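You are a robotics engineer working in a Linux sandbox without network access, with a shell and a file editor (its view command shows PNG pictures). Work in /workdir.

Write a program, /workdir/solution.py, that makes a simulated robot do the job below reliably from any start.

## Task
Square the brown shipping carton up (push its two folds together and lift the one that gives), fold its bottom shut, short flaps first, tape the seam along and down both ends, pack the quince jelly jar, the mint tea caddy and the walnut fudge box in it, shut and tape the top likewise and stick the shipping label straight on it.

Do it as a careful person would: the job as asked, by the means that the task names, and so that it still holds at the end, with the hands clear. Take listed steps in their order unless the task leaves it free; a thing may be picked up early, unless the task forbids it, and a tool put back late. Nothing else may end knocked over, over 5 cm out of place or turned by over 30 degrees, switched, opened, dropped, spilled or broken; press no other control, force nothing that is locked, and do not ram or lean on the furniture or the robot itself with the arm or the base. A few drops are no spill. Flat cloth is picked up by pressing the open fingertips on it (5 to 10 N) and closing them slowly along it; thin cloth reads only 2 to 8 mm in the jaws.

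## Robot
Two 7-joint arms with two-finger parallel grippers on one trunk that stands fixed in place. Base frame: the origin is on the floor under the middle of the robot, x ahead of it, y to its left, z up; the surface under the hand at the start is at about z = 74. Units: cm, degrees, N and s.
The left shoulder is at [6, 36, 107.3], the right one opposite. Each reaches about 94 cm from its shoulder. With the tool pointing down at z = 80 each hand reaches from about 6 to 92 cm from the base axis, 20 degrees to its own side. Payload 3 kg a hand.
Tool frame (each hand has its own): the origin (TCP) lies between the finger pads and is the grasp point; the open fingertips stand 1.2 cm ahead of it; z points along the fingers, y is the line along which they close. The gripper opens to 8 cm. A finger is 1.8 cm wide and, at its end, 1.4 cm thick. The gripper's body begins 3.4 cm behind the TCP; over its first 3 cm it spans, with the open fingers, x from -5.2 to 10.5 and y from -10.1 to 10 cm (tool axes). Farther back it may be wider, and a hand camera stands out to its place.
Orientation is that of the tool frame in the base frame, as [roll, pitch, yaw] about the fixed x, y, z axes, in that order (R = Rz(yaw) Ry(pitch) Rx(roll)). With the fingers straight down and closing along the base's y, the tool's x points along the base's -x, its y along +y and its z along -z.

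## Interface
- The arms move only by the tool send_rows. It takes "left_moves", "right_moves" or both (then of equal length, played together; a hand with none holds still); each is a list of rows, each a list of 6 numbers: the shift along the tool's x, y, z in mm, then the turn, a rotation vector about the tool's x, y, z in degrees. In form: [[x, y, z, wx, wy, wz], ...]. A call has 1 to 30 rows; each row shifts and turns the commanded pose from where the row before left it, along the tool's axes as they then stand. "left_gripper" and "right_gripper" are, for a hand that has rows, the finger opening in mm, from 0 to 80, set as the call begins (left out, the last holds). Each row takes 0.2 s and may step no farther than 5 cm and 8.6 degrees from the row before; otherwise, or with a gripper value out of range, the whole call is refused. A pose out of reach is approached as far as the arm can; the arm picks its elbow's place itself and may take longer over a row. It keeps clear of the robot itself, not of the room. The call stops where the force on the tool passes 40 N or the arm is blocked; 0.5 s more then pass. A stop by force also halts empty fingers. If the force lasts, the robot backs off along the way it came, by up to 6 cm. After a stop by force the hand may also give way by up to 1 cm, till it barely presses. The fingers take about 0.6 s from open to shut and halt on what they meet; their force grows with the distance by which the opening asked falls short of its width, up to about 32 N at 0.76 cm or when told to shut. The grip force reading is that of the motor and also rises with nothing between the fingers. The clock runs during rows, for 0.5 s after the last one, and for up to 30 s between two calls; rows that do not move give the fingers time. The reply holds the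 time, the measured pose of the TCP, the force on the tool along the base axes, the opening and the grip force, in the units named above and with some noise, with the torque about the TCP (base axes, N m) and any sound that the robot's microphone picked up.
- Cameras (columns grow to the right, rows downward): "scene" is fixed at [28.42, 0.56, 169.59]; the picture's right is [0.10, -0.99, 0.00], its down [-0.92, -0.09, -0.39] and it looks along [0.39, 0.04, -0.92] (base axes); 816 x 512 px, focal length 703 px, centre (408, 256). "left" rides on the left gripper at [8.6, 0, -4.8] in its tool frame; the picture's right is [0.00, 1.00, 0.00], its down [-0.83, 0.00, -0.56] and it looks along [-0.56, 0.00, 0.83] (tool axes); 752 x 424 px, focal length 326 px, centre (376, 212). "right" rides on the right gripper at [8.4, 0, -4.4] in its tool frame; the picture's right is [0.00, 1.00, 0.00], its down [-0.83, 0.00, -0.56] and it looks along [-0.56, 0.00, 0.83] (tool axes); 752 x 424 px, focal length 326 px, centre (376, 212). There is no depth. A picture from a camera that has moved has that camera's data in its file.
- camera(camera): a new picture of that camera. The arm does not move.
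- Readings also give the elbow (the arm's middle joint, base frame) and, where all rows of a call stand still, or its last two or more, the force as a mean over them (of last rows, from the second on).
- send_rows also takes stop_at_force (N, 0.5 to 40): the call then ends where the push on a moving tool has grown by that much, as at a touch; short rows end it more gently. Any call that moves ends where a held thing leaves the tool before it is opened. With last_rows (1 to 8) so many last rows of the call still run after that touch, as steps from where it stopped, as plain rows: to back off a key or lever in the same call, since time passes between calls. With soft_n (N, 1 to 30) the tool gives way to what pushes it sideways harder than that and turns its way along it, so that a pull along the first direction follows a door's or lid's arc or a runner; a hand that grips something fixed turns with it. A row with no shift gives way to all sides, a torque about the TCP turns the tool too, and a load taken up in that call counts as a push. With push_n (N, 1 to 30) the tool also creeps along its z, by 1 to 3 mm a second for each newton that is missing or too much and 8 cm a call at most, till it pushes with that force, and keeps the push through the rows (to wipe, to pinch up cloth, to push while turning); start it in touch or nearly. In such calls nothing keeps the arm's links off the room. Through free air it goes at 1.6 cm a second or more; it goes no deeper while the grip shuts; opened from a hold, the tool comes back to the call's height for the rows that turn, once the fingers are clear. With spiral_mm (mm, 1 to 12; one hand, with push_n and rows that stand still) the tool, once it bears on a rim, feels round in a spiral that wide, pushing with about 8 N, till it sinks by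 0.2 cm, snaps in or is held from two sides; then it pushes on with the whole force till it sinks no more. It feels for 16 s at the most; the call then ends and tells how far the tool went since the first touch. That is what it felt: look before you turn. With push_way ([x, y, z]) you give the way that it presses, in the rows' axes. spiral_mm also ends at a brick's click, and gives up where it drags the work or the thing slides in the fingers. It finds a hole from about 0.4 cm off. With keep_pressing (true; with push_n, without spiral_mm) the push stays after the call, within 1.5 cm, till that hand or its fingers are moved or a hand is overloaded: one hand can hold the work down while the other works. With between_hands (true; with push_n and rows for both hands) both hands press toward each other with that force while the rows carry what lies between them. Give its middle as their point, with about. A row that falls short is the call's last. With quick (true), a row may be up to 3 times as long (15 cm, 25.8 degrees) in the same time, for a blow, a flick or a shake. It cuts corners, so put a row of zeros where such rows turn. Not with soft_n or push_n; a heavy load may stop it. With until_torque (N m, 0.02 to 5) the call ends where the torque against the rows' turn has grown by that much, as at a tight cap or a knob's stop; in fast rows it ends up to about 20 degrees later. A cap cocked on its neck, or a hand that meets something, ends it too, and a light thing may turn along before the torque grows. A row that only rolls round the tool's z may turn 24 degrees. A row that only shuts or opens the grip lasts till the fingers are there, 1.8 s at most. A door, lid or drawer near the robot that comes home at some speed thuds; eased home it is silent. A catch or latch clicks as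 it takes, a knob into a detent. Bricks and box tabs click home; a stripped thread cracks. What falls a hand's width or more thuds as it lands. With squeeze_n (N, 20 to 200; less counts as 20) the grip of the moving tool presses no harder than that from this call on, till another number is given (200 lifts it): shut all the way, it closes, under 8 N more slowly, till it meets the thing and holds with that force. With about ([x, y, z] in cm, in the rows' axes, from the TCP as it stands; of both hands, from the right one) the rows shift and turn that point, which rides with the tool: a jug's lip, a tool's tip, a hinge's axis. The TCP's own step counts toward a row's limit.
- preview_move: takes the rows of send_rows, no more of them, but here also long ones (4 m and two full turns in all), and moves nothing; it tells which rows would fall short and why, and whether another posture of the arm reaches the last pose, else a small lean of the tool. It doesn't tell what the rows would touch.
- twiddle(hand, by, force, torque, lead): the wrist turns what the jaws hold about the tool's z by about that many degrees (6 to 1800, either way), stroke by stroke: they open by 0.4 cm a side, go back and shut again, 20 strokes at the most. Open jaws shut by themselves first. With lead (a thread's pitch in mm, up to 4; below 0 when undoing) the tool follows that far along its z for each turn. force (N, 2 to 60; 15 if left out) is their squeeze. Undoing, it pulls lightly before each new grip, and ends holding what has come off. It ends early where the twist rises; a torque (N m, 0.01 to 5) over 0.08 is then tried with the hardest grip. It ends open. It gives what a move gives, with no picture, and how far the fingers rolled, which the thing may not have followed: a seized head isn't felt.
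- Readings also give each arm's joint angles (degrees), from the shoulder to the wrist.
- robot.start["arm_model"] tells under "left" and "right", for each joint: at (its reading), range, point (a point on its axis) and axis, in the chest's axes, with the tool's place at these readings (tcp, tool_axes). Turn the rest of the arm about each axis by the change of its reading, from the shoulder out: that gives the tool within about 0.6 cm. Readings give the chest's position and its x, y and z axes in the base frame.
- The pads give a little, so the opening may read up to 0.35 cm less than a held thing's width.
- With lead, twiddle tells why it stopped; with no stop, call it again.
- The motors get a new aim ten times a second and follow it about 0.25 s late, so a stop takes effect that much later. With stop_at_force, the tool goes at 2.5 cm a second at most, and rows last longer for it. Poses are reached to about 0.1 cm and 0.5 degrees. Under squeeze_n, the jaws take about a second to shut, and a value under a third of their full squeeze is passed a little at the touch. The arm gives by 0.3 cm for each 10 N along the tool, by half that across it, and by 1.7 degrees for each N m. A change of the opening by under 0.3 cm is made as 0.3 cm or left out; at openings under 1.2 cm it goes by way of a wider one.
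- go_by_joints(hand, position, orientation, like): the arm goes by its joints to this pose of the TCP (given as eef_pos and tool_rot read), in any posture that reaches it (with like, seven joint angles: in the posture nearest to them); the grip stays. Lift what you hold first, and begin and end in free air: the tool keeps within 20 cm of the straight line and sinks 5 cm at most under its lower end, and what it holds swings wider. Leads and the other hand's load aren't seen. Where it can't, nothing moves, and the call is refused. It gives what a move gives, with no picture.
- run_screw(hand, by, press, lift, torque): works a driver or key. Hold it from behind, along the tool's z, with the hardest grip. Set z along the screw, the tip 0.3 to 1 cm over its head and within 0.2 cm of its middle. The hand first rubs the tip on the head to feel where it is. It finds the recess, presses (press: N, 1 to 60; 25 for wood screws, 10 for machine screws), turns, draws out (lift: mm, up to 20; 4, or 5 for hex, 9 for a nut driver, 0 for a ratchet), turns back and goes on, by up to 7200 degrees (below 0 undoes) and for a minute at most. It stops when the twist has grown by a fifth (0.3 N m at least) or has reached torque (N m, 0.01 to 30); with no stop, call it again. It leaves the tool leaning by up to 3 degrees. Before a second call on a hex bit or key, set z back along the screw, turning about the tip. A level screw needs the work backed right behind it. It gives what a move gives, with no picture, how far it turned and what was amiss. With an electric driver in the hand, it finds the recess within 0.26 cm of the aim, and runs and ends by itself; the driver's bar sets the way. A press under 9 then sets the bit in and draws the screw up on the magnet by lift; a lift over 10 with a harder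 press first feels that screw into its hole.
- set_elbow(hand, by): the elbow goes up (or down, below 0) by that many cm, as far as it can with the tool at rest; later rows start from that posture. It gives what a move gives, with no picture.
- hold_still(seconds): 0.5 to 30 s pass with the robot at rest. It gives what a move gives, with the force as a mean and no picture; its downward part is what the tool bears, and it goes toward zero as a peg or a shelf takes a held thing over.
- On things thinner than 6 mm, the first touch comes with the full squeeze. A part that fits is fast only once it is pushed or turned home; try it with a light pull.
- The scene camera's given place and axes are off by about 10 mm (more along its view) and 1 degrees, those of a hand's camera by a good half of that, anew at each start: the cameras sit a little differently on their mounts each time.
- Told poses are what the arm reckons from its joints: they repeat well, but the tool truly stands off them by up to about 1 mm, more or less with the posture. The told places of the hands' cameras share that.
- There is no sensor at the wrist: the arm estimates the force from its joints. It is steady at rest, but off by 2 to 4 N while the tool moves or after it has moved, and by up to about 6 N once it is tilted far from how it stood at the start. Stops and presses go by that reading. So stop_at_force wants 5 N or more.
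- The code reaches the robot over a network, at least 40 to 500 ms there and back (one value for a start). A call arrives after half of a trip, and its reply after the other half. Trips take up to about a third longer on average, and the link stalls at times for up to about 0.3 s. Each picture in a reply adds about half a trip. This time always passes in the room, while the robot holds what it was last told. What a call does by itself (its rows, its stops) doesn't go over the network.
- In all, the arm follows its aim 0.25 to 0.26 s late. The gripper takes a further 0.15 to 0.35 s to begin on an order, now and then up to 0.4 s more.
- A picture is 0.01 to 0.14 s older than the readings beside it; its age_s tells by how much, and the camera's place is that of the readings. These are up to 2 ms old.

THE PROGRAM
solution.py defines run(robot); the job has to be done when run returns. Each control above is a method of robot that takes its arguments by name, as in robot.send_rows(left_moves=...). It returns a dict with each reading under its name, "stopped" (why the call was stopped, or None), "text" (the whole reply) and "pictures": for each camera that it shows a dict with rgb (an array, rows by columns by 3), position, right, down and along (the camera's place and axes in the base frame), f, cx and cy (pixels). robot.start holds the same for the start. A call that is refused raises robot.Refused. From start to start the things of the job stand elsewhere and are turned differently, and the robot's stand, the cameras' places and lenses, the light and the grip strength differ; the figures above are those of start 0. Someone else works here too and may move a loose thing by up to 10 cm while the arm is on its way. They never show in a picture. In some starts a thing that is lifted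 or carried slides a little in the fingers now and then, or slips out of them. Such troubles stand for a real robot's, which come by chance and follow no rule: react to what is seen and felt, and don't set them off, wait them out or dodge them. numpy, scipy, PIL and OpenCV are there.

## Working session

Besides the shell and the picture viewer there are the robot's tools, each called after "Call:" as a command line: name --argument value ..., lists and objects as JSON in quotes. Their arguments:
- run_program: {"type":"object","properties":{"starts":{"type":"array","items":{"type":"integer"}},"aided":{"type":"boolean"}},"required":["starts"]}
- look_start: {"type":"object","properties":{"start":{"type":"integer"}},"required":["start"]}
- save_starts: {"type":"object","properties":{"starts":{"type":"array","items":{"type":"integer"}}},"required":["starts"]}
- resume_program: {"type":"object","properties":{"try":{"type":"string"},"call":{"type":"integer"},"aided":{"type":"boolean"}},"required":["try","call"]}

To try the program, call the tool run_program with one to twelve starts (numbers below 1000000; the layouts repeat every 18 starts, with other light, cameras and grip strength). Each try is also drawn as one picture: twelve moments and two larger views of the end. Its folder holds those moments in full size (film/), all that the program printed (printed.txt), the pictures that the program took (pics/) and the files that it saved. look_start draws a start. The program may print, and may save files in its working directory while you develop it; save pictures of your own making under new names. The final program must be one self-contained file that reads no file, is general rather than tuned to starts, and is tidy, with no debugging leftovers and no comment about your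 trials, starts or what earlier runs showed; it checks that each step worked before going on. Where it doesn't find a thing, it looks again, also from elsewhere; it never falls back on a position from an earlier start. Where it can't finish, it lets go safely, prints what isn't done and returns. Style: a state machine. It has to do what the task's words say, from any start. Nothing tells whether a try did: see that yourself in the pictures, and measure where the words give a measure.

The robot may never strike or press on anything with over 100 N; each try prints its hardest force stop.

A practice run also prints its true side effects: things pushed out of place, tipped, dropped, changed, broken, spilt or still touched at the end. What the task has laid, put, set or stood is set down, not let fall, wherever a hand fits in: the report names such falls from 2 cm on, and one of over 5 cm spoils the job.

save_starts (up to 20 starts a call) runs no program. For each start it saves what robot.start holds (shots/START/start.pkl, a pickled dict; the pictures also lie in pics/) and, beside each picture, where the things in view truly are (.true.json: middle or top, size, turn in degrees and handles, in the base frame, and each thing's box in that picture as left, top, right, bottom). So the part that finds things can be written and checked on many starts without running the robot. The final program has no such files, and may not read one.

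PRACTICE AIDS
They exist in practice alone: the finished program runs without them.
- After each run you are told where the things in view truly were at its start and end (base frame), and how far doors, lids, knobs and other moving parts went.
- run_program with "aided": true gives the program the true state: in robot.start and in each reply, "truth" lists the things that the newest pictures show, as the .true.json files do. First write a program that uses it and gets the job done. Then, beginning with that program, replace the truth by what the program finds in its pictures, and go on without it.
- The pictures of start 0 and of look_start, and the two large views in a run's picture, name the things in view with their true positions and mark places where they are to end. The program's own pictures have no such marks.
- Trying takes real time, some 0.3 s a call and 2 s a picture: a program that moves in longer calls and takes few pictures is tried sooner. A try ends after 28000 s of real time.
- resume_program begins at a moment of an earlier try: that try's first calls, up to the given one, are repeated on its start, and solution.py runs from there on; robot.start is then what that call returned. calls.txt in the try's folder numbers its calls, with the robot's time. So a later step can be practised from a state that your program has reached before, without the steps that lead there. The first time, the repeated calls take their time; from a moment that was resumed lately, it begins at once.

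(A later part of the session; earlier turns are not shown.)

```bash
cd /workdir && cat src/e_arms.py src/f_poses.py
```

```text
# ---------------------------------------------------------------- arms

class Setback(Exception):
    """A step did not go as planned."""


CAMERA = pose([8.5, 0, -4.6], axes([-.562, 0, .827], Y))
PARK = both(lambda side: pose([52, 31 * side, 113], DOWN))
EASY_JOINTS = both(lambda side: np.array([-side, -16, 5 * side, 130, side, 62, 3 * side], float))


def sight(eye, target, heading=None):
    """Tool pose that puts the hand's camera at eye, looking at target."""
    along = unit(np.subtract(target, eye))
    ahead = Z if heading is None else [cos(heading), sin(heading), 1]
    return pose(eye, axes(along, np.cross(ahead, along))) @ np.linalg.inv(CAMERA)


def row(A, B):
    spin = Rotation.from_matrix(A[:3, :3].T @ B[:3, :3]).as_rotvec(degrees=True)
    return [*(10 * local(A, B[:3, 3])).tolist(), *spin.tolist()]


class Arms:
    """The robot's controls, in terms of poses in the base frame."""

    def __init__(self, robot):
        self.robot, self.reading, self.sounds = robot, robot.start, []
        self.settle()

    def at(self, hand):
        R = Rotation.from_euler('xyz', self.reading[hand + '_tool_rot'], degrees=True).as_matrix()
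        return pose(self.reading[hand + '_eef_pos'], R)

    def force(self, hand):
        return np.array(self.reading[hand + '_ft_force'])

    def width(self, hand):
        return self.reading[hand + '_grip_width']

    def settle(self):
        """Takes the measured poses as the commanded ones, as the robot does after a stop."""
        self.aim = {hand: self.at(hand) for hand in HANDS}

    def call(self, control, **arguments):
        try:
            self.reading = getattr(self.robot, control)(**arguments)
        except self.robot.Refused as refusal:
            self.settle()
            raise Setback(f'a motion was refused ({refusal})')
        self.sounds += re.findall(r'\w+', ' '.join(re.findall(r'heard:(.*)', self.reading['text'])))
        return self.reading['stopped']

    def wait(self, seconds):
        self.call('hold_still', seconds=seconds)

    def picture(self, hand):
        return self.robot.camera(camera=hand)['pictures'][hand]

    def move(self, left=None, right=None, step=4., spin=8., rest=0, grip=None, **options):
        """Takes the hands through a pose or a list of poses each. Tells whether a touch ended the motion."""
        ways = {hand: np.reshape(way, (-1, 4, 4)) for hand, way in zip(HANDS, (left, right)) if way is not None}
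        track = {hand: [self.aim[hand]] for hand in ways}
        for goals in zip(*ways.values()):
            legs = [(poses[-1], goal) for poses, goal in zip(track.values(), goals)]
            count = max(1, math.ceil(np.max([np.divide(apart(*leg), (step, spin)) for leg in legs]) - 1e-6))
            for poses, leg in zip(track.values(), legs):
                poses += [blend(*leg, k / count) for k in range(1, count + 1)]
        rows = {hand: [row(a, b) for a, b in zip(poses, poses[1:])] + [[0.] * 6] * rest for hand, poses in track.items()}
        if grip is not None:
            options.update({hand + '_gripper': float(min(grip, 80)) for hand in ways})
        for first in range(0, max(map(len, rows.values())), 30):
            stopped = self.call('send_rows', **{hand + '_moves': rows[hand][first:first + 30] for hand in ways}, **options)
            if stopped:
                self.settle()
                if 'stop_at_force' in options and 'changed by' in stopped:
                    return True
                raise Setback(stopped)
            self.aim.update({hand: poses[min(first + 30, len(poses) - 1)] for hand, poses in track.items()})
            if 'push_n' in options:
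                self.aim.update({hand: self.at(hand) for hand in ways})
            elif any(np.max(np.divide(apart(self.aim[hand], self.at(hand)), (3.5, 12))) > 1 for hand in ways):
                self.settle()
                raise Setback('a pose was out of reach')
        return False

    def nudge(self, hand, by, **options):
        return self.move(**{hand: shifted(self.aim[hand], by)}, **options)

    def grip(self, hand, opening, **options):
        """Sets the opening in mm and returns the width between the fingers in cm."""
        self.nudge(hand, [0, 0, 0], grip=opening, rest=5, **options)
        return self.width(hand)

    def stroke(self, hand, by, toward, force, idle, step=.4, lead_in=3):
        """Moves a hand along a surface while it presses toward it. idle is its force reading out of touch."""
        T, push = self.aim[hand], float(np.clip(force - idle @ toward, 1, 30))
        self.move(**{hand: [T] * lead_in + [shifted(T, by)]}, step=step, push_n=push, push_way=(toward @ T[:3, :3]).tolist())

    def heard(self, sound):
        """Whether this sound came up since the last time of asking."""
        sounds, self.sounds = self.sounds, []
        return sound in sounds

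    def jump(self, hand, T, like):
        """Goes to a pose by the joints, into the posture nearest to the given one."""
        angles = Rotation.from_matrix(T[:3, :3]).as_euler('xyz', degrees=True)
        stopped = self.call('go_by_joints', hand=hand, position=T[:3, 3].tolist(), orientation=angles.tolist(),
                            like=[float(q) for q in like])
        self.settle()
        if stopped:
            raise Setback(stopped)

    def twisted(self, hand):
        return abs(self.reading[hand + '_joint angles'] - EASY_JOINTS[hand])[[0, 2, 4]].max() > 55

    def park(self, *hands):
        """Brings hands that are clear of the work to their resting poses, in an untwisted posture."""
        self.move(**{hand: PARK[hand] for hand in hands}, spin=7, grip=80)
        for hand in hands:
            if abs(self.reading[hand + '_joint angles'] - EASY_JOINTS[hand]).max() > 25:
                self.jump(hand, PARK[hand], EASY_JOINTS[hand])
        self.aim.update({hand: self.at(hand) for hand in hands})


# ---------------------------------------------------------------- where the hands go

TIP = 1.2
SIDEWAYS = axes(-Z, -Y)
FOLD, FOLD_OPENING, FOLD_OFFSET = 19.4, 14, -2.4   # the TCP's y at the touch, the opening, the TCP's x
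ROLLER = np.array([-17., -3.3, .15])
GUN_GRIP = pose([-3.1, -1.7, 4.2], DOWN)
GUN_CARRY = pose([62, -20, 113], axes(Y, Z))
LABEL_JOINTS = [-5, 25, 15, 123, -150, 30, 60]

# Eye, target and heading of the left camera's first views; the right one takes their mirror images.
SURVEY = np.array([[44, 26, 122, 74, 12, 74, -10], [58, 42, 118, 76, 8, 74, -70],
                   [42, 20, 110, 90, 14, 78, 25], [58, 24, 118, 68, 18, 74, -25]], float)
LOOKS = np.array([[-13, 23, 33], [-20, 17, 31], [-4, 24, 30]], float)

# For each gift: the tool's roll and yaw in the carton, the grip in the gift's frame, and the TCP's way down.
Berth = collections.namedtuple('Berth', 'roll yaw grip width way')
BERTHS = {
    'jar': Berth(12, -90, [0, 0, 6.1], 5.4, [[0, 4.15, 16], [0, 4.15, 6.3]]),
    'caddy': Berth(0, 0, [0, 0, 6.8], 5.2, [[4.4, 1.2, 18.5], [4.4, 1.2, 12], [5.7, 1.5, 11], [5.7, 1.5, 7.4]]),
    'fudge': Berth(5, -90, [0, 1.5, 3.9], 4.6, [[-.6, -1.7, 16], [-.6, -1.7, 5.4]]),
}


def sweep(first, last):
    return np.linspace(first, last, 1 + math.ceil(abs(last - first) / 10))


def rising_fold_pose(F, y, angle):
    """Left fingertips on the fold that rises, from its place y in the flat carton's frame F."""
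    press = np.interp(angle, (5, 10, 24, 45, 52, 62, 72, 87), (1.3, .8, -.4, -1.2, -1.2, -1.75, -1.8, -2.9))
    sink = np.interp(angle, (2, 26, 52, 62, 87), (0, .8, .8, .2, -.2))
    return F @ pose([FOLD_OFFSET, y - press - 22.3 * (1 - cos(angle)) + drift(angle), .62 + 22.3 * sin(angle) - sink], SIDEWAYS)


def resting_fold_pose(F, y, angle):
    """Right fingertips behind the fold that stays down, leaning away as the wall rises."""
    lean = np.interp(angle, (52, 62, 72), (0, 14, 22))
    return F @ placed(turn(X, lean) @ SIDEWAYS, [-.9, 0, TIP], [FOLD_OFFSET, y + 2.1 + drift(angle), .2 + lean / 24])


def drift(angle):
    """How far the carton is slid to the left while it opens, to leave room for bending it past square."""
    return np.interp(angle, (62, 72, 80, 87), (0, 2, 6, 11))


def beside_fold(F, side, gap, z=TIP + .2):
    return F @ pose([FOLD_OFFSET, side * (FOLD + gap), z], SIDEWAYS)


def fold_room(F, things):
    """Clearance of the left and of the right hand at the folds of a flat carton whose frame is F."""
    hand = hand_points(FOLD_OPENING / 10)
    ways = [beside_fold(F, 1, 0)], [beside_fold(F, -1, 0)] + [resting_fold_pose(F, -FOLD, angle) for angle in (62, 66)]
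    return np.array([clearance(np.vstack([apply(T, hand) for T in way]), things) for way in ways])


def best_slide(F, things, edge):
    """The shift of the flat carton that leaves the hands most room at its folds, and that room."""
    outline = apply(F, lattice((-12.7, 12.7), (-18.6, 18.6), (.5, .5)))
    options = [(fold_room(F, things).min(), np.zeros(3))]
    for x in np.arange(edge + 3 - F[0, 3], 3, 1.5):
        slide = np.array([x, 0, 0])
        for _ in range(5):
            left, right = np.minimum(fold_room(shifted(F, slide), things), 1.8)
            slide[1] += (left - right) / 2
        if min(clearance(outline + share * slide, things) for share in (.25, .5, .75, 1)) > -.2:
            options.append((fold_room(shifted(F, slide), things).min(), slide))
    room, slide = max(options, key=lambda option: min(option[0], 1.8) * (1 - .015 * np.linalg.norm(option[1])))
    return slide, min(room, 1.8)


def beside_flap(reach, hinge, angle, radius, off):
    """Distance from the carton's middle and height of a point beside a flap, outside it if off > 0."""
    return reach - radius * sin(angle) + off * cos(angle), hinge + radius * cos(angle) + off * sin(angle)


def short_flap_pose(C, side, angle, y=0):
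    """One open finger against the outside of a short flap."""
    radius = np.interp(angle, (0, 25, 45, 65, 85, 110, 135), (6, 5.5, 4.8, 4.2, 3.6, 3.3, 3.2))
    x, z = beside_flap(LENGTH + .15, SHORT_HINGE, angle, radius, .2)
    edge = np.interp(angle, (65, 85), (5.4, 4))
    return C @ placed(turn(Y, 20 * side) @ axes(-Z, Y), [0, -side * edge, TIP], [side * x, y, z])


def at_long_flap(C, side, lean, tool_point, x, y, z):
    return C @ placed(turn(X, -lean * side) @ axes(-Z, side * Y), tool_point, [x, side * y, z])


def long_flap_pose(C, side, angle, x=0, lean=33):
    """Both fingertips against the outside of a long flap."""
    radius = np.interp(angle, (0, 25, 45, 65, 80, 95), (6, 5.7, 5.2, 4.4, 3.8, 3.4))
    edge = np.interp(angle + lean, (78, 98), (-.9, .9))
    return at_long_flap(C, side, lean, [edge, 0, TIP], x, *beside_flap(WIDTH + .15, LONG_HINGE, angle, radius, .2))


def spreading_pose(C, side, angle):
    """Both fingertips against the inside of a long flap."""
    radius = np.interp(angle, (-125, -95, -75, -25), (4.2, 4.6, 5, 5.4))
    lean = np.interp(angle, (-95, -75, -50, -25), (0, 10, 20, 25))
    edge = np.interp(angle, (-95, -75), (-.9, .9))
    return at_long_flap(C, side, lean, [edge, 0, TIP], 0, *beside_flap(WIDTH + .15, LONG_HINGE, angle, radius, -.2))


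def raising_pose(C, side, angle, gap=0):
    """The sides of the fingers against the edge of a long flap that leans outward."""
    y, z = beside_flap(WIDTH + .15, LONG_HINGE, angle, FLAP, 0)
    return at_long_flap(C, side, np.interp(angle, (-70, -58, -45, -30), (30, 20, 5, 0)), [-.9, 0, -.4], 0, y + gap, z)


def clamp_pose(C, side, half):
    """Fingertips flat on a long wall, near the end next to the robot."""
    up = turn(Y, -30) @ Z
    return C @ placed(axes(-side * cos(8) * Y - sin(8) * up, up), [.7, 0, TIP], [-7, side * half, 1.5])


def seam_hold_pose(C, x, z, lean):
    """A fingertip on either side of the seam."""
    return C @ placed(turn(Y, -lean) @ DOWN, [.9, 0, TIP], [x, 0, z])


def gun_pose(C, roller, x, z, lean):
    """The gun's roller in the plane of the seam, its handle leaning toward the robot."""
    return C @ placed(turn(Y, -lean) @ axes(Y, Z), roller, [x, 0, z])


def gift_tool(name):
    berth = BERTHS[name]
    return turn(X, berth.roll) @ turn(Z, berth.yaw) @ DOWN


def label_pose(F, x, z, pitch):
    """The hand pitched forward with one finger over the other, as it holds the label's end."""
    return F @ placed(axes([sin(pitch), 0, -cos(pitch)], -Y), [0, 0, TIP], [x, 0, z])
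```

```bash
cd /workdir && sed -n 1,300p src/g_job.py
```

```text
# ---------------------------------------------------------------- the job

STEPS = ['squaring the carton', 'shutting the bottom', 'taping the bottom', 'packing the gifts', 'shutting the top',
         'taping the top', 'sticking the label on']
VISITS = 7


class Job:
    """The state machine. A state looks, acts on what is still to do, and names the state to follow."""

    def __init__(self, robot):
        self.arms = Arms(robot)
        self.mounts = both(lambda side: np.eye(4))
        self.things, self.views = {}, []
        self.carton = self.edge = self.site = self.heading = None
        self.held = self.gun_place = self.gift_place = None
        self.packed, self.done = [], set()
        self.visit, self.ends_taped = 0, False

    @property
    def end(self):
        return 'top' if 'taping the bottom' in self.done else 'bottom'

    # ------------------------------------------------------------ looking

    def look(self, **poses):
        twisted = [hand for hand in poses if self.arms.twisted(hand)]
        if twisted:
            self.arms.park(*twisted)
        self.arms.move(**poses, spin=7, rest=1, grip=80)
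        self.arms.aim.update({hand: self.arms.at(hand) for hand in poses})
        return [self.snap(hand) for hand in poses]

    def snap(self, hand):
        return View(hand, self.arms.picture(hand), self.mounts[hand])

    def see_carton(self, *hands):
        """Brings the carton's model up to date, from other places too if one look does not do."""
        centre, self.views = self.carton.T[:3, 3], []
        for offset in LOOKS:
            eyes = both(lambda side: np.maximum(centre + offset * [1, side, 1], [0, -99, 113]))
            self.views += self.look(**{hand: sight(eyes[hand], centre) for hand in hands or HANDS})
            found = find_carton(self.views, self.carton)
            if found:
                break
        else:
            found = find_lost_carton(self.views, self.carton)
        if not found:
            raise Setback('the carton is not where it can be seen')
        self.carton = found
        return found

    def see_thing(self, name, hand, hover):
        """Finds a thing from the pose that hover gives for it, and follows it if it has been moved."""
        for attempt in range(4):
            guess = self.things[name]
            views = self.look(**{hand: hover(guess)})
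            found = find_thing(name, views, guess)
            for offset in LOOKS:
                if found is None:
                    views += self.look(**{hand: sight(guess[:3, 3] + offset * [1, .4 * HANDS[hand], 1.2], guess[:3, 3])})
                    found = find_thing(name, views, guess, 6 + 6 * len(views), 90)
            if found is None:
                break
            on_board = clearance([lifted(found, TABLE)[:3, 3]], {board: self.things[board] for board in BOARDS}) < 0
            found = self.things[name] = lifted(found, TABLE if on_board else TABLE - BOARD)
            if len(views) == 1 and np.max(np.divide(apart(found, guess), (1, 8))) < 1:
                return found
        raise Setback(f'the {name} is not where it can be seen')

    def survey(self):
        self.arms.park(*HANDS)
        views = []
        for eye, target, (heading,) in (np.split(view, (3, 6)) for view in SURVEY):
            eye = eye + self.visit * np.array([1.5, -1, -1])
            views += self.look(**both(lambda side: sight(eye * [1, side, 1], target * [1, side, 1], heading * side)))
        self.mounts, matches = calibrate(views)
        if matches < 150:
            raise Setback('the pictures show too little to calibrate the cameras')
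        for view in views:
            view.T = view.told @ self.mounts[view.hand]
        self.edge, self.carton, self.things = find_all(views)
        missing = [name for name, found in {'table': self.edge, 'carton': self.carton, **self.things}.items() if found is None]
        if missing:
            raise Setback('not seen: ' + ', '.join(missing))
        self.site = np.array([max(59.5, self.edge + 12.5), self.carton.place[1]])
        self.heading = np.interp(self.site[0], (62, 68), (0, -20))
        return 'lay_out'

    # ------------------------------------------------------------ squaring and turning the carton

    def lay_out(self):
        """Slides the flat carton to where the hands have room at its folds."""
        carton = self.see_carton()
        if carton.skew > 45:
            return 'stand_up'
        F = level([*carton.place, TABLE], carton.yaw)
        slide, room = best_slide(F, self.things, self.edge)
        if room - fold_room(F, self.things).min() < max(.15, room / 6) * (1 + self.visit / 2):
            return 'square'
        arms, hand = self.arms, 'left' if carton.place[1] > 0 else 'right'
        press = F @ pose([0, -1, 3.6], DOWN)
        arms.move(**{hand: shifted(press, 12 * Z)})
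        arms.move(**{hand: press}, step=2)
        if not arms.nudge(hand, -2.4 * Z, step=.4, stop_at_force=6):
            raise Setback('the fingers did not meet the flat carton')
        arms.nudge(hand, -.6 * Z)
        arms.nudge(hand, slide + .4 * unit(slide), step=.7)
        arms.nudge(hand, 16 * Z, step=3)
        self.carton.place += slide[:2]
        return 'lay_out'

    def square(self):
        """Pushes the folds together, lifts the one that gives and bends the walls past square, so that they stay."""
        arms, F = self.arms, level([*self.carton.place, TABLE], self.carton.yaw)
        gaps = dict(zip(HANDS.values(), np.clip(fold_room(F, self.things) / 2, .3, .7)))
        arms.move(**both(lambda side: beside_fold(F, side, gaps[side], 17)), grip=FOLD_OPENING)
        arms.move(**both(lambda side: beside_fold(F, side, gaps[side], 4)), step=1.5)
        if arms.move(**both(lambda side: beside_fold(F, side, gaps[side])), step=.4, stop_at_force=12):
            raise Setback('a finger came down on something')
        if not arms.move(**both(lambda side: beside_fold(F, side, -2.1)), step=.2, stop_at_force=6):
            raise Setback('the fingers did not meet the folds')
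        high, low = (local(F, arms.aim[hand][:3, 3])[1] for hand in HANDS)
        for angles, step in (((2, 3, 5, 7, 10), .25), ((16, 24, 35, 45, 52), .6), ((57, 62, 67, 72, 76, 80, 83, 87), .5)):
            arms.move(left=[rising_fold_pose(F, high, a) for a in angles],
                      right=[resting_fold_pose(F, low, a) for a in angles], step=step, spin=3)
        inward = X * max(0, max(59.5, self.edge + 6) - F[0, 3])
        arms.move(**{hand: shifted(arms.aim[hand], inward) for hand in HANDS}, step=.7)
        F = shifted(F, inward)
        arms.nudge('right', F[:3, :3] @ [0, -3, 2], step=1)
        arms.nudge('right', F[:3, :3] @ [0, -2, 26], step=3)
        arms.park('right')
        arms.move(left=[rising_fold_pose(F, high, a) for a in sweep(87, 135)], step=.7)
        arms.wait(11)
        arms.move(left=[shifted(rising_fold_pose(F, high, a), [0, .2, .3]) for a in sweep(125, 87)], step=.8)
        arms.nudge('left', F[:3, :3] @ [0, 2, 1], step=.5)
        arms.nudge('left', F[:3, :3] @ [0, 3, 9], step=2)
        self.carton = self.carton.changed(place=apply(F, [0, low + 11.5 + drift(87), 0])[:2], skew=90.)
        return 'check_square'

    def check_square(self):
        skew = self.see_carton().skew
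        if skew < 45:
            return 'lay_out'
        if abs(skew - 90) > 14:
            raise Setback('the walls do not stay square')
        return 'stand_up'

    def stand_up(self):
        """Pinches a long flap of the lying carton and swings the end that faces the robot to the top."""
        carton = self.carton if self.visit == 0 and self.end == 'bottom' else self.see_carton()
        if not carton.lying:
            return 'fold_short_flaps' if self.end == 'bottom' else 'tip_over' if carton.taped[0] else 'spread_flaps'
        arms, goal = self.arms, carton.changed(place=self.site.copy(), yaw=90 + self.heading, lying=False)
        grip = pose([8.4, WIDTH + .15, 11.5], turn(Y, 45) @ DOWN)
        back = carton.T @ grip @ pose(-9 * Z)
        arms.park('right')
        arms.move(left=[lifted(back, 110), back], spin=6, grip=55)
        arms.move(left=carton.T @ grip, step=1)
        self.pinch('left')
        way = [carton.grounded(blend(carton.T, goal.T, max(0, k - 2) / 22), min(2.5, .5 + k / 2)) for k in range(25)]
        self.carton = goal
        arms.move(left=[T @ grip for T in way])
        arms.move(left=goal.T @ grip, step=.3)
        arms.grip('left', 30)
        arms.move(left=goal.T @ grip @ pose(-7 * Z), step=1.5)
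        arms.move(left=lifted(arms.aim['left'], 112))
        self.done.add('squaring the carton')
        return 'fold_short_flaps' if self.end == 'bottom' else 'spread_flaps'

    def pinch(self, hand):
        if not .1 < self.arms.grip(hand, 0, squeeze_n=200) < 1:
            raise Setback('the fingers missed the flap')

    def stands_at(self, yaw):
        carton = self.carton
        return np.linalg.norm(carton.place - self.site) < 2.5 and abs(wrap(carton.yaw - self.heading - yaw, 180)) < 8

    def swing(self, yaw):
        """Pinches a long flap and slides the standing carton to the work site, turned to this yaw."""
        goal = self.carton.changed(place=self.site.copy(), yaw=self.heading + yaw)
        yaws = [90 + wrap(carton.yaw - 90) for carton in (self.carton, goal)]
        hand = 'left' if np.mean(yaws) - self.heading < 100 else 'right'
        grip = pose([0, WIDTH + .15, LONG_HINGE + 6], turn(Z, 180 * (min(yaws) > 81)) @ DOWN)
        self.arms.park(*(other for other in HANDS if other != hand))
        self.arms.move(**{hand: shifted(self.carton.T @ grip, 7 * Z)}, grip=55)
        self.arms.move(**{hand: self.carton.T @ grip}, step=1.5)
        self.pinch(hand)
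        way = [blend(self.carton.T, goal.T, k / 12) @ grip for k in range(1, 13)]
        self.carton = goal
        self.arms.move(**{hand: way}, step=.8, spin=4)
        self.arms.grip(hand, 30)
        self.arms.nudge(hand, 9 * Z, step=2)

    def tip_over(self):
        """Takes the carton between both hands and lays it on an end, its open side toward the robot."""
        arms, carton = self.arms, self.carton.facing(0)
        goal = carton.flipped().changed(place=np.array([max(62, self.edge + 8), self.site[1]]), yaw=0, lying=True)
        C, E = carton.T, goal.T @ pose([0, 0, 0], turn(Y, 180))
        arms.move(**both(lambda side: shifted(clamp_pose(C, side, 11), 9 * Z)), spin=6, grip=50)
        arms.move(**both(lambda side: clamp_pose(C, side, 9.5)), step=1.5)
        arms.move(**both(lambda side: clamp_pose(C, side, 7.6)), step=.2)
        way = [carton.grounded(blend(C, E, k / 18), min(1.2, .5 + .3 * k)) for k in range(19)]
        self.carton = goal
        arms.move(**both(lambda side: [clamp_pose(T, side, 7.6) for T in way]))
        arms.move(**both(lambda side: clamp_pose(E, side, 7.6)), step=.2)
        arms.move(**both(lambda side: clamp_pose(E, side, 11)), step=.5)
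        arms.move(**both(lambda side: shifted(clamp_pose(E, side, 14), 12 * Z)))
        arms.park(*HANDS)
        return 'stand_up'

    # ------------------------------------------------------------ flaps

    def bend(self, place, first, last, lift=9):
        """Comes down beside flaps at the first angles, holds them at the last so that the creases set, and leaves."""
        def path(shares):
            return {hand: [place(side, first[hand] + share * (last[hand] - first[hand])) for share in shares]
                    for hand, side in HANDS.items() if hand in first}

        self.arms.move(**{hand: shifted(T, lift * Z) for hand, (T,) in path([0]).items()}, grip=80)
        self.arms.move(**path([0]), step=2)
        self.arms.move(**path(np.linspace(0, 1, 13)[1:]), step=.45, spin=3)
        self.arms.wait(11)
        self.arms.move(**path(np.linspace(1, .5, 6)[1:]), step=.55, spin=3)
        self.arms.move(**{hand: lifted(self.arms.aim[hand], self.carton.T[2, 3] + 19) for hand in first}, step=2)

    def fold_short_flaps(self):
        self.see_carton()
        if self.carton.lying:
            return 'stand_up'
        if self.end == 'bottom':
            self.carton = self.carton.facing(self.heading + 60)
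        flaps, tall = self.carton.flaps[0], 'caddy' in self.packed
        todo = [hand for hand, angle, least in zip(HANDS, flaps[::2], (45 if tall else 84, 84)) if angle < least]
        if not todo:
            return 'fold_long_flaps'
        if not self.stands_at(90):
            self.swing(90)
            return 'fold_short_flaps'
        C, last = self.carton.T, dict(left=103 if tall else 158, right=160 if tall else 158)
        first = {hand: min(0, angle) - 20 for hand, angle in zip(HANDS, flaps[::2]) if hand in todo}
        self.bend(lambda side, angle: short_flap_pose(C, side, angle), first, last)
        flaps[::2] = [.57 * last[hand] for hand in HANDS]
        return 'fold_short_flaps'

    def fold_long_flaps(self):
        if self.visit:
            self.see_carton()
        yaw = 180 if 'caddy' in self.packed else 0
        if min(self.carton.flaps[0, 1::2]) > 34:
            self.done.add('shutting the ' + self.end)
            self.carton = self.carton.facing(self.heading)
            return 'take_gun'
        if not self.stands_at(yaw) and max(abs(self.carton.flaps[0, 1::2])) < 15:
            self.swing(yaw)
            return 'fold_long_flaps'
        carton = self.carton.facing(self.heading)
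        if carton.flaps[0, 2] < 80:
            self.trap_near_flap(carton.T)
        else:
            self.bend(lambda side, angle: long_flap_pose(carton.T, side, angle), both(lambda side: -20), both(lambda side: 99), 8)
        self.carton.flaps[0, 1::2] = 57
        return 'fold_long_flaps'

    def trap_near_flap(self, C):
        """Folds the long flaps while the near short flap, which would spring up in their way, is held down."""
        arms = self.arms

        def fold(side, angle):
            return long_flap_pose(C, side, angle, x=4 * (side < 0))

        start = dict(left=short_flap_pose(C, -1, 45, y=2.5), right=fold(-1, -20))
        arms.move(**{hand: shifted(T, 9 * Z) for hand, T in start.items()}, grip=80)
        arms.move(**start, step=1.5)
        arms.move(left=[short_flap_pose(C, -1, a, y=2.5) for a in sweep(55, 97)], step=.4)
        arms.move(right=[fold(-1, a) for a in sweep(-10, 55)], step=.4)
        arms.nudge('left', 13 * Z, step=1.5)
        arms.move(left=shifted(fold(1, -20), 8 * Z))
        arms.move(left=fold(1, -20), step=1.5)
        arms.move(left=[fold(1, a) for a in sweep(-10, 55)], step=.4)
        arms.move(**both(lambda side: [fold(side, a) for a in sweep(65, 99)]), step=.4)
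        arms.wait(11)
        arms.move(**both(lambda side: [fold(side, a) for a in sweep(85, 35)]), step=.55)
        arms.move(**both(lambda side: shifted(fold(side, 35), 9 * Z)), step=2)

    def spread_flaps(self):
        """Bends the long flaps outward, to let the hand into the carton."""
        if self.see_carton().lying:
            return 'stand_up'
        self.carton = self.carton.facing(self.heading + 45)
        flaps = self.carton.flaps[0]
        if max(flaps[1::2]) < -55:
            return 'pick_gift'
        if not self.stands_at(0) and max(abs(flaps[1::2])) < 15:
            self.swing(0)
            return 'spread_flaps'
        C = self.carton.T
        self.bend(lambda side, angle: spreading_pose(C, side, angle), both(lambda side: 20), both(lambda side: -125), 7)
```

```bash
cd /workdir && sed -n 300,600p src/g_job.py
```

```text
        self.bend(lambda side, angle: spreading_pose(C, side, angle), both(lambda side: 20), both(lambda side: -125), 7)
        flaps[1::2] = -75
        return 'spread_flaps'

    def raise_flaps(self):
        """Brings the long flaps upright again."""
        if self.visit:
            self.see_carton()
        arms, C, flaps = self.arms, self.carton.T, self.carton.flaps[0]
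        angles = {side: flaps[2 - side] for side in HANDS.values()}
        if min(angles.values()) > -12:
            return 'fold_short_flaps'
        arms.move(**both(lambda side: shifted(raising_pose(C, side, angles[side], 1.8), 7 * Z)), grip=80)
        arms.move(**both(lambda side: raising_pose(C, side, angles[side], 1.8)), step=1.5)
        arms.move(**both(lambda side: [raising_pose(C, side, a) for a in np.linspace(angles[side], -3, 8)]), step=.5, spin=3)
        arms.move(**both(lambda side: long_flap_pose(C, side, 15 + 5 * self.visit, lean=20)), step=.5, spin=3)
        arms.wait(10)
        arms.move(**both(lambda side: long_flap_pose(C, side, -20)), step=.5)
        arms.move(**both(lambda side: shifted(long_flap_pose(C, side, -20), 9 * Z)))
        flaps[1::2] = -2
        return 'raise_flaps'

    # ------------------------------------------------------------ tape

    def take_gun(self):
        arms = self.arms
        arms.park('left')
        grip = self.see_thing('gun', 'right', lambda T: shifted(T @ GUN_GRIP, 16 * Z)) @ GUN_GRIP
        arms.move(right=shifted(grip, 7 * Z), step=2, grip=50)
        if arms.move(right=grip, step=.5, stop_at_force=12):
            raise Setback('the fingers came down on the gun')
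        if not 1.8 < arms.grip('right', 0, squeeze_n=200) < 2.7:
            raise Setback('the fingers missed the handle')
        if self.gun_place is None or apart(grip, self.gun_place)[0] > 2.5:
            self.gun_place = grip @ pose(X)
        self.held = 'gun'
        arms.move(right=[shifted(grip, z * Z) for z in (1, 3.5, 7.5, 14)])
        arms.move(right=GUN_CARRY, spin=7, rest=2)
        return 'tape'

    def tape(self):
        """Runs one strip up the far end, along the seam and down the near end. Tape that takes hold is heard to rip."""
        arms = self.arms
        self.ends_taped = False
        self.see_carton('left')
        C = self.carton.T
        ahead = C[:3, 0]

        def gun(x, z, lean):
            return gun_pose(C, ROLLER, x, z, lean)

        arms.move(left=seam_hold_pose(C, -8, 16, 35), grip=80)
        arms.move(left=seam_hold_pose(C, -8, 7, 35), step=.6)
        arms.move(left=seam_hold_pose(C, -8, 6.2, 35), step=.3, rest=2, grip=40)
        arms.move(left=seam_hold_pose(C, -8, 4.5, 35), step=.3)
        arms.move(right=gun(14.5, 9, -10))
        for x in (11.7, 11.2, 10.7):
            arms.move(right=gun(14.5, .65, -10), step=1.5)
            arms.heard('rip')
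            arms.move(right=gun(x, .65, -10), step=.3, rest=2)
            arms.move(right=gun(x, 4.6, -10), step=.35)
            if arms.heard('rip'):
                break
        else:
            arms.move(right=gun(14.5, 9, -10), step=1)
            raise Setback('the tape did not take hold on the far end')
        arms.move(right=[gun(12.9, 5.2, -10), gun(12.7, 7.6, -10), gun(10.4, 7.6, -6)], step=.35, spin=1, rest=2)
        idle = arms.force('right')
        arms.move(right=gun(10.4, 4.5, -6), step=.2, stop_at_force=6)
        arms.move(left=seam_hold_pose(C, -8, 4.7, 35), step=.3)
        arms.stroke('right', -10.4 * ahead, -Z, 12.5, idle)
        arms.nudge('left', 4 * Z - 2 * ahead, step=.6)
        arms.park('left')
        arms.stroke('right', -10.7 * ahead, -Z, 12.5, idle)
        arms.nudge('right', 1.2 * Z, step=.4)
        arms.move(right=gun(-12, 7.5, 45), step=.6, spin=4)
        arms.move(left=seam_hold_pose(C, 4.7, 13, 6), grip=60)
        arms.move(left=seam_hold_pose(C, 4.7, 6, 6), step=1)
        arms.move(left=seam_hold_pose(C, 4.7, 4.6, 6), step=.3)
        arms.move(right=gun(-14, 6, 65), step=.6, spin=4)
        for force in (7, 10, 13):
            arms.move(right=gun(-13.6, 4.4, 75), step=.6, spin=4, rest=3)
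            idle = arms.force('right')
            arms.heard('rip')
            arms.stroke('right', 0 * Z, ahead, force, idle, lead_in=9)
            arms.stroke('right', -2.9 * Z, ahead, force, idle, step=.25, lead_in=0)
            self.ends_taped = arms.heard('rip')
            arms.nudge('right', -2 * ahead, step=.6)
            if self.ends_taped:
                break
        arms.nudge('left', 9 * Z, step=2)
        arms.park('left')
        arms.move(right=[gun(-15, 8, 60), gun(-12, 14, 20)], spin=5)
        self.carton.flaps[0], self.carton.taped[0] = 90, True
        return 'return_gun'

    def return_gun(self):
        arms, place = self.arms, self.gun_place
        arms.move(right=GUN_CARRY)
        arms.move(right=shifted(place, 14 * Z))
        arms.move(right=shifted(place, 4 * Z), step=2)
        arms.move(right=shifted(place, -.6 * Z), step=.3, stop_at_force=9)
        arms.grip('right', 45)
        self.held, self.things['gun'] = None, place @ np.linalg.inv(GUN_GRIP)
        arms.nudge('right', 14 * Z, step=2)
        arms.park('right')
        return 'check_tape'

    def check_tape(self):
        carton = self.see_carton()
        carton.taped[0] = self.ends_taped and min(carton.flaps[0, 1::2]) > 80 and is_taped(self.views, carton)
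        if not carton.taped[0]:
            return 'fold_long_flaps'
        bottom = self.end == 'bottom'
        self.done.add('taping the ' + self.end)
        return 'tip_over' if bottom else 'take_label'

    # ------------------------------------------------------------ gifts

    def pick_gift(self):
        waiting = [name for name in GIFTS if name not in self.packed]
        if not waiting:
            self.done.add('packing the gifts')
            return 'raise_flaps'
        arms, name = self.arms, waiting[0]
        berth = BERTHS[name]
        hold = pose(np.add(berth.grip, BOARD * Z), gift_tool(name))

        def grip_of(T):
            return level(T[:3, 3], wrap(yaw_of(T if name == 'fudge' else self.things['gift board']), 180)) @ hold

        grip = grip_of(self.see_thing(name, 'left', lambda T: shifted(grip_of(T), 10 * Z)))
        arms.move(left=shifted(grip, 4.5 * Z), step=2, grip=10 * berth.width + 16)
        if arms.move(left=grip, step=.5, stop_at_force=10):
            raise Setback(f'the fingers came down on the {name}')
        if abs(arms.grip('left', 0, squeeze_n=20) - berth.width) > .6:
            raise Setback(f'the fingers missed the {name}')
        self.held, self.gift_place = name, grip
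        arms.move(left=lifted(grip, TABLE + 19.5 + berth.grip[2]), step=2)
        return 'put_gift'

    def put_gift(self):
        arms, name = self.arms, self.held
        berth = BERTHS[name]
        floor = self.see_carton('right').T @ pose(-LID * Z)
        way = [floor @ pose(point, gift_tool(name)) for point in berth.way]
        above = lifted(way[0], TABLE + 19.5 + berth.grip[2])
        arms.move(left=above, step=2, spin=5)
        arms.move(left=way, step=.5, stop_at_force=12)
        if arms.at('left')[2, 3] > way[-1][2, 3] + 2:
            arms.move(left=lifted(arms.aim['left'], above[2, 3]), step=1.5)
            raise Setback(f'the {name} met something on its way down')
        arms.grip('left', 10 * arms.width('left') + 9)
        self.held = None
        arms.move(left=way[-2::-1] + [above], step=1)
        return 'check_gift'

    def check_gift(self):
        """Looks down into the carton for the gift that is due."""
        name, C = list(GIFTS)[len(self.packed)], self.carton.T
        berth = C @ pose([*np.subtract(BERTHS[name].way[-1], BERTHS[name].grip)[:2], 1.5 * CARD - LID - BOARD])
        views = []
        for eye in ([-5, 2, 32], [-2, 8, 32], [-9, -3, 32]):
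            views += self.look(left=sight(apply(C, eye), C[:3, 3], self.heading))
            if find_thing(name, views, berth, 2.5, 20, shaded=True) is not None:
                self.packed.append(name)
                break
        return 'pick_gift'

    # ------------------------------------------------------------ label

    def take_label(self):
        """Pinches the end of the label that stands out from the feeder and peels it off."""
        arms = self.arms
        arms.park('left')
        end = pose([-LABEL[0], 0, LABEL[2]])
        L = self.see_thing('label', 'right', lambda T: T @ end @ pose(14 * Z, DOWN)) @ end
        arms.jump('right', label_pose(L, -3, 14, 52), LABEL_JOINTS)
        arms.move(right=label_pose(L, -2, 0, 52), step=1.5, grip=26)
        arms.move(right=label_pose(L, 1.5, 0, 52), step=.5)
        arms.move(right=label_pose(L, 1.6, 1, 52), step=.25, rest=4, grip=0, squeeze_n=200)
        self.held = 'label'
        arms.move(right=[label_pose(L, x, z, 52) for x, z in ((3, 4), (5, 8))], step=.5)
        arms.move(right=label_pose(L, 4, 14, 52), step=1)
        return 'stick_label'

    def stick_label(self):
        """Lets the label's free end touch down on the right long flap and lays the rest down behind it."""
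        arms = self.arms
        F = self.see_carton('left').T @ pose([0, -3.7, LID])
        arms.move(right=label_pose(F, -2.4, 12, 62), step=1.5)
        arms.move(right=[label_pose(F, *at) for at in ((-2.4, 6.5, 62), (-2.6, 5.2, 62), (-3.2, 3.8, 60), (-3.6, 2.6, 54), (-3.8, 2, 48))],
                  step=.4, spin=2)
        arms.grip('right', 12)
        self.held = None
        arms.move(right=[label_pose(F, x, z, 48) for x, z in ((-8, 2), (-10, 5))], step=.3)
        arms.move(right=label_pose(F, -10, 18, 48))
        arms.jump('right', PARK['right'], EASY_JOINTS['right'])
        return 'smooth_label'

    def smooth_label(self):
        arms = self.arms
        carton = self.see_carton()
        label = find_stuck_label(self.views, carton)
        if label is None:
            return 'take_label'
        arms.park('left')
        spots = [label @ pose([x, 0, TIP], DOWN) for x in np.linspace(4.7, -4.7, 7)]
        arms.move(right=shifted(spots[0], 6 * Z), grip=30)
        arms.move(right=shifted(spots[0], Z), step=1)
        if not arms.nudge('right', -2 * Z, step=.2, stop_at_force=6):
            raise Setback('the fingers did not meet the label')
        touch = arms.aim['right'][2, 3]
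        arms.move(right=[lifted(T, touch + z) for T in spots for z in (1.2, -.3, -.3, 1.2)], step=.75)
        arms.nudge('right', 16 * Z, step=3)
        return 'check_label'

    def check_label(self):
        carton = self.see_carton()
        label = find_stuck_label(self.views, carton)
        if label is not None and abs(wrap(yaw_of(label) - carton.yaw, 180)) < 8:
            self.done.add('sticking the label on')
        return None

    # ------------------------------------------------------------ setbacks

    def recover(self, state):
        """Brings the hands up out of the work and names the state to go on with."""
        arms = self.arms
        carrier = None if self.held is None else 'left' if self.held in GIFTS else 'right'
        if self.held in ('gun', *GIFTS) and arms.width(carrier) < 1.5:
            state, self.held, carrier = 'take_gun' if self.held == 'gun' else 'pick_gift', None, None
        arms.settle()
        for hand in HANDS:
            if hand != carrier:
                arms.grip(hand, max(30, 10 * arms.width(hand) + 6))
            T = arms.aim[hand] @ pose(-1.5 * Z * (hand != carrier))
            arms.move(**{hand: [T, lifted(T, max(T[2, 3], 110))]}, step=1.5)
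        arms.park(*(hand for hand in HANDS if hand != carrier))
        return {'square': 'check_square', 'tape': 'return_gun', 'tip_over': 'stand_up'}.get(state, state)

    def let_go(self):
        """Puts back what a hand still holds and clears the work."""
        if self.held == 'gun':
            self.return_gun()
        elif self.held in GIFTS:
            self.arms.move(left=lifted(self.gift_place, self.arms.aim['left'][2, 3]), step=2)
            self.arms.move(left=self.gift_place, step=.5, stop_at_force=10)
            self.arms.grip('left', 75)
            self.arms.nudge('left', 15 * Z, step=2)
        self.arms.park(*HANDS)


def run(robot):
    job, state, visits, trouble = Job(robot), 'survey', collections.Counter(), None
    while state:
        stage = state, job.end, len(job.packed)
        job.visit = visits[stage]
        visits[stage] += 1
        if job.visit == VISITS:
            break
        try:
            state = getattr(job, state)()
        except Setback as setback:
            trouble = setback
            for attempt in range(3):
                with contextlib.suppress(Setback):
                    state = job.recover(state)
                    break
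    with contextlib.suppress(Setback):
        job.let_go()
    undone = [step for step in STEPS if step not in job.done]
    print(f'Not done: {", ".join(undone)}. Last trouble: {trouble}.' if undone else 'The carton is packed, taped and labelled.')
```

```bash
cd /workdir && cat dev/shadow.py dev/trace.py dev/truth.py tmp/data.py tmp/ta.py tmp/tr.py tmp/ed.py tmp/pics.py; ls runs | tail -20; df -h /workdir | tail -1
```

```text
# ---- dev: real vision, logged beside the truth if there is any
_fc, _ft, _it = find_carton, find_thing, is_taped
def logged(kind, views, guess, out, text):
    LOG['finds'].append(dict(kind=kind, views=[v.index for v in views], guess=plain(guess), out=plain(out), state=STATE[0])); note('   >', kind, text)
    return out
def find_carton(views, guess, *a):
    t0 = time.time(); c = _fc(views, guess, *a); M = merged(views); text = show(c) + (' sh%.2f' % borne_out(c, views) if c else '') + ' t%.0f' % (time.time() - t0)
    t = M and true_carton(M, c or guess)
    if t:
        text += '  TRUE ' + show(t)
        if c is None or np.linalg.norm(c.place - t.place) > .4 or abs(wrap(c.yaw - t.yaw)) > 1.5 or abs(c.flaps[0] - t.flaps[0])[1::2].max() > 8: print('? carton', STATE[0], '#%d' % NCALL[0], text)
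        inside = [f"{n} {fmt(local(t.T, M[TN[n]]['centre']))} t{M[TN[n]].get('tilt')}" for n in GIFTS if TN[n] in M and np.linalg.norm(M[TN[n]]['centre'][:2] - t.place) < 14]
        if inside and STATE[0] == 'fold_long_flaps': note('   > gifts', *inside)
    elif c is None: print('? carton None', STATE[0], '#%d' % NCALL[0])
    return logged('carton', views, guess, c, text)
def find_thing(name, views, guess, *a, **k):
    T = _ft(name, views, guess, *a, **k); U = true_thing(name, merged(views))
    text = ('None' if T is None else '%s y%.1f' % (fmt(T[:3, 3]), yaw_of(T))) + ' sh%.2f col%.2f' % SEEN[-1][1:]
    if U is not None: text += '  TRUE %s y%.1f t%s' % (fmt(U[:2, 3]), yaw_of(U), merged(views)[TN[name]].get('tilt'))
    if T is None or U is not None and np.linalg.norm(T[:2, 3] - U[:2, 3]) > .5: print('?', name, STATE[0], '#%d' % NCALL[0], text)
    if STATE[0] == 'check_label' and T is not None: c = JOB[0].carton; print('label', fmt(local(c.T, T[:3, 3])[:2]), '%.1f' % wrap(yaw_of(T) - c.yaw, 180))
    return logged(name, views, guess, T, text)
def is_taped(views, carton):
    r = _it(views, carton)
    if not r: print('? tape', SEEN[-1])
    return logged('tape', views, carton, r, SEEN[-1][1])
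_tape = Job.tape
def roller_note(job):
    if job.arms.robot.start.get('truth'):
        v = job.snap('right'); r = true_roller(merged([v]), v.tool); note('   > roller', r is not None and fmt(r))
        if r is None or abs(r - ROLLER).max() > .55: print('? roller', '#%d' % NCALL[0], r)
def tape(self):
    roller_note(self); r = _tape(self); roller_note(self)
    return r
Job.tape = tape


# ---- dev: logging
import pickle, sys, time
LOG = dict(pictures=[], finds=[]); TRACE = open('trace.txt', 'w'); JOB = []
def note(*a): print(*a, file=TRACE, flush=True)
def fmt(v, n=1): return ','.join(f'%.{n}f' % x for x in v)
_call, _snap, _init = Arms.call, Job.snap, Job.__init__
NCALL = [0]
def call(self, control, **a):
    n = len(self.sounds); NCALL[0] += 1
    try: s = _call(self, control, **a)
    except Setback as e:
        note('   REFUSED', control, e); raise
    r = self.reading; f = sys._getframe(1)
    while f.f_back and not isinstance(f.f_locals.get('self'), Job): f = f.f_back
    hands = [h for h in HANDS if h + '_moves' in a or a.get('hand') == h] or HANDS
    note(' #%d %.0fs %s:%d' % (NCALL[0], r['t'], f.f_code.co_name, f.f_lineno), 'JUMP' * (control == 'go_by_joints'), *[f"{h[0].upper()} {fmt(r[h + '_eef_pos'])} F{fmt(r[h + '_ft_force'], 0)} w{r[h + '_grip_width']:.2f} q{fmt(r[h + '_joint angles'], 0)} e{r[h + '_elbow'][1]:.0f}" for h in hands],
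         *self.sounds[n:], 'STOP ' + s[:150] if s else '', *[l[:140] for l in r['text'].split('\n') if 'reach' in l or 'short' in l])
    return s
def snap(self, hand):
    r = self.arms.robot.camera(camera=hand); p = r['pictures'][hand]; NCALL[0] += 1
    v = View(hand, p, self.mounts[hand]); v.truth = r.get('truth'); v.tool = self.arms.at(hand); v.index = len(LOG['pictures'])
    LOG['pictures'].append(dict({k: x for k, x in p.items() if k != 'rgb'}, hand=hand, truth=v.truth, tool=v.tool, width=self.arms.width(hand), state=STATE[0], call=NCALL[0],
                                other=self.arms.at('left' if hand == 'right' else 'right')))
    return v
def init(self, robot):
    _init(self, robot); JOB[:] = [self]
Arms.call, Job.snap, Job.__init__ = call, snap, init
STATE = ['']
def dump():
    j = JOB[0]; LOG['mounts'] = j.mounts
    pickle.dump(LOG, open('log.pkl', 'wb'))
def plain(x): return copy.deepcopy(vars(x)) if isinstance(x, Carton) else x
SAVES = {}
def traced(name):
    f = getattr(Job, name)
    def g(self, *a):
        if name != 'recover':
            STATE[0] = name
            SAVES[NCALL[0]] = name, copy.deepcopy({k: plain(v) for k, v in vars(self).items() if k not in ('arms', 'views')})
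            LOG['saves'] = SAVES
        note('==', name, self.visit, 'after call', NCALL[0])
        try: return f(self, *a)
        except Setback as e:
            note('!! SETBACK', name, str(e)[:200]); print('!', name, '#%d' % NCALL[0], str(e)[:90]); raise
        finally: dump()
    setattr(Job, name, g)
for _n in STATES_DEV: traced(_n)
def peek(job):
    T = {}
    for cam in ('left', 'right', 'scene'):
        T.update({t['name']: t for t in job.arms.robot.camera(camera=cam).get('truth') or []}); NCALL[0] += 1
    return show(true_carton(T, job.carton)) + ' FL' + fmt(job.arms.force('left'), 0) + ' FR' + fmt(job.arms.force('right'), 0)


# ---- dev: truth -> models
CN = 'brown shipping carton'
TN = {'jar': 'quince jelly jar', 'caddy': 'mint tea caddy', 'fudge': 'walnut fudge box', 'gun': 'red tape gun', 'label': 'shipping label',
      'mailing board': 'mailing board', 'gift board': 'gift board'}
def merged(views):
    return {t['name']: t for v in views for t in v.truth or []}
def true_thing(name, T):
    t = T.get(TN[name])
    if not t: return None
    return level([*t['centre'][:2], TABLE], wrap(t['yaw'] + {'gun': 0, 'label': 90, 'mailing board': 90}.get(name, -90)))
def true_K(T):
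    g = lambda n: T.get((CN + ' ' + n).strip())
    al = [180 - g(n)['now'] if n[0] == 'b' else g(n)['now'] for n in ('left wall', 'right wall', 'back wall') if g(n)]
    al = float(np.mean(al)) if al else 90.
    d = np.array([-cos(al), sin(al), 0]); n = np.array([sin(al), cos(al), 0])
    W = {'front': -7.5 * d - .175 * Y, 'back': 7.5 * d + .175 * Y, 'left': 11 * X + .175 * n, 'right': -11 * X - .175 * n}
    P, Q, F = [], [], {}
    for w, p in W.items():
        t = g('' if w == 'front' else w + ' wall')
        if t: P.append(p); Q.append(t['centre'])
        for e, s in (('top', 1), ('bottom', -1)):
            t = g(f'{w} {e} flap')
            if t: P.append(p + Z * s * (5.1 if w in ('front', 'back') else 4.7)); Q.append(t['pivot']); F[w, s] = t['now']
    if len(P) < 3: return None
    P, Q = np.array(P), np.array(Q, float)
    R = Rotation.align_vectors(Q - Q.mean(0), P - P.mean(0))[0].as_matrix()
    return pose(Q.mean(0) - R @ P.mean(0), R), al, F
def true_carton(T, guess):
    k = true_K(T)
    if k is None: return None
    K, al, F = k; best = None
    for sx, sy in itertools.product((1, -1), repeat=2):
        sz = sx * sy; R = K[:3, :3] * [sx, sy, sz]; skew = al if sx * sy < 0 else 180 - al
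        for lying in (False, True):
            M = R @ turn(Z, skew - 90) @ turn(Y, 90) if lying else R
            if M[2, 2] < cos(9): continue
            c = guess.changed(place=K[:2, 3].copy(), yaw=yaw_of(M), lying=lying, skew=skew)
            for e, s in enumerate((sz, -sz)):
                for i, w in enumerate((('left', 'right')[sx < 0], ('back', 'front')[sy < 0], ('right', 'left')[sx < 0], ('front', 'back')[sy < 0])):
                    if (w, s) in F: c.flaps[e, i] = F[w, s]
            c.top_first = sz > 0; c.height = K[2, 3]
            cost = abs(wrap(c.yaw - guess.yaw))
            if best is None or cost < best[0]: best = cost, c
def true_roller(T, tool):
    g = T.get(TN['gun'])
    if not g: return None
    c, h = local(tool, g['centre']), local(tool, g['handles'][0])
    return ROLLER + [c[0] + 3.1, 0, c[2] + (c[2] - h[2]) * 14.6 / 9.4]
def show(c):
    if c is None: return 'None'
    return '%s %.1f,%.1f y%.1f s%.0f %s/%s' % ('LY' if c.lying else 'ST', *c.place, c.yaw, c.skew, *(','.join('%.0f' % a for a in f) for f in c.flaps))
import sys, time, glob, os; sys.path.insert(0, '/workdir/tmp')
from pics import *
for f in sorted(glob.glob('/workdir/src/[a-f]*.py')): exec(compile(open(f).read(), f, 'exec'))
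exec(open('/workdir/dev/truth.py').read())
RUNS = sorted(glob.glob('/workdir/runs/067_start*') + glob.glob('/workdir/runs/069_start*'))
def load(d):
    if not d.startswith('/'): d = '/workdir/runs/' + d
    return pictures(d)
def view(L, i):
    p = L['pictures'][i]; v = View(p['hand'], dict(p, rgb=rgb(p)), L['mounts'][p['hand']]); v.truth, v.tool, v.index = p['truth'], p['tool'], i
    return v
def carton_of(d):
    if d is None: return None
    c = Carton([0, 0], 0, True); vars(c).update(copy.deepcopy(d)); return c
def overlay(v, model, colour=(0, 255, 255), im=None):
    im = np.uint8(255 * (v.rgb / 255) ** .7) if im is None else im
    F = model.frames(); parts, pts, tan = model.edges(F, v.T[:3, 3])
    for u in np.int32(np.round(v.project(in_base(F, parts, pts)))):
        if 0 <= u[0] < 752 and 0 <= u[1] < 424: im[u[1], u[0]] = colour
    return im
def edge_image(v):
    im = np.uint8(255 * (v.rgb / 255) ** .7); im[v.gaps.min(0) == 0] = (255, 255, 255); return im
exec(open('/workdir/tmp/data.py').read())
part, n = int(sys.argv[1]), int(sys.argv[2])
for d in RUNS[part::n]:
    L = load(d); vs = [view(L, i) for i in range(8)]; t = time.time(); SEEN.clear()
    edge, c, things = find_all(vs); t = time.time() - t; M = merged(vs); tc = true_carton(M, Carton([0, 0], 0, True, 2))
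    s = '%s t%.0f edge %.1f carton %s' % (d[-7:], t, edge - tc.place[0] + 18, c and np.round([*(c.place - tc.place), c.yaw - tc.yaw, borne_out(c, vs)], 2))
    for name, sh, co in SEEN[-2:]:
        T, U = things[name], true_thing(name, M)
        s += ' | %s %.2f' % (T is not None and np.round([*local(U, T[:3, 3])[:2], wrap(yaw_of(T) - yaw_of(U), 180)], 1), sh)
    s += ' mincol %.2f' % min(x[2] for x in SEEN[:5])
    for f in L['finds']:
        if f['kind'] in ('tape', 'stuck'):
            vs = [view(L, i) for i in f['views']]; c = true_carton(merged(vs), carton_of(f['guess']))
            if f['kind'] == 'tape': is_taped(vs, c); s += ' T%s' % np.round(SEEN[-1][1], 2)
            else:
                T = find_stuck_label(vs, c); s += ' L%s' % (T is not None and np.round([*local(f['out'], T[:3, 3]), wrap(yaw_of(T) - yaw_of(f['out'])), *SEEN[-1][1:]], 1).tolist())
    print(s, flush=True)
"""tr.py RUN [regex on state] : compact trace of the carton finds"""
import sys, re, glob
for d in sorted(glob.glob(f'/workdir/runs/{sys.argv[1]}*')):
    print('##', d.split('/')[-1]); st = ''; pat = sys.argv[2] if len(sys.argv) > 2 else '.'
    for l in open(d + '/trace.txt'):
        if l.startswith('=='): w = l.split(); st = f'{w[1]}.{w[2]}@{w[-1]}'
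        elif re.search(pat, st):
            if l.startswith('   >'): print(' ', st, re.sub(r'\(guess.*|90,90,90,90|carton ', '', l[4:].rstrip()).replace('-0,', '0,'))
            elif l.startswith('!!'): print(' ', l.rstrip()[:110])
def edit(p, *pairs):
    p = '/workdir/' + p; s = open(p).read()
    for a, b in pairs:
        assert s.count(a) == 1, (s.count(a), a)
        s = s.replace(a, b)
    open(p, 'w').write(s)
def between(p, a, b, new):
    p = '/workdir/' + p; s = open(p).read(); i = s.index(a); j = s.index(b, i)
    open(p, 'w').write(s[:i] + new + s[j:])
"""pics.py RUNGLOB STATE_REGEX [cols scale hand]: sheet of the program's pictures"""
import sys, glob, re, pickle; sys.path.insert(0, '/workdir/tmp')
from logs import *
def pictures(d):
    L = pickle.load(open(d + '/log.pkl', 'rb')); files = sorted(f for f in glob.glob(d + '/pics/*.png') if not f.split('/')[-1].startswith('000_'))
    assert len(files) >= len(L['pictures']), (len(files), len(L['pictures']))
    for p, f in zip(L['pictures'], sorted(files, key=lambda f: int(f.split('/')[-1].split('_')[0]))): p['file'] = f; assert p['hand'] in f
    return L
def rgb(p): return cv2.imread(p['file'])[:, :, ::-1].copy()
if __name__ == '__main__':
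    ims, labels = [], []
    for d in sorted(glob.glob(f'/workdir/runs/{sys.argv[1]}')):
        for i, p in enumerate(pictures(d)['pictures']):
            if re.search(sys.argv[2], p['state']) and (len(sys.argv) < 6 or p['hand'][0] == sys.argv[5]): ims.append(rgb(p)); labels.append(f"{d.split('/')[-1]} {i} {p['state']}")
    sheet(ims, int(sys.argv[3]), float(sys.argv[4]), labels=labels); print(len(ims))
067_start9
068_start2
069_start19
069_start21
069_start22
069_start23
069_start25
069_start26
069_start28
069_start32
069_start33
069_start35
070_start20
070_start24
070_start27
070_start29
070_start30
070_start31
070_start34
070_start36
/dev/vda        252G  3.0G   79G   4% /
```

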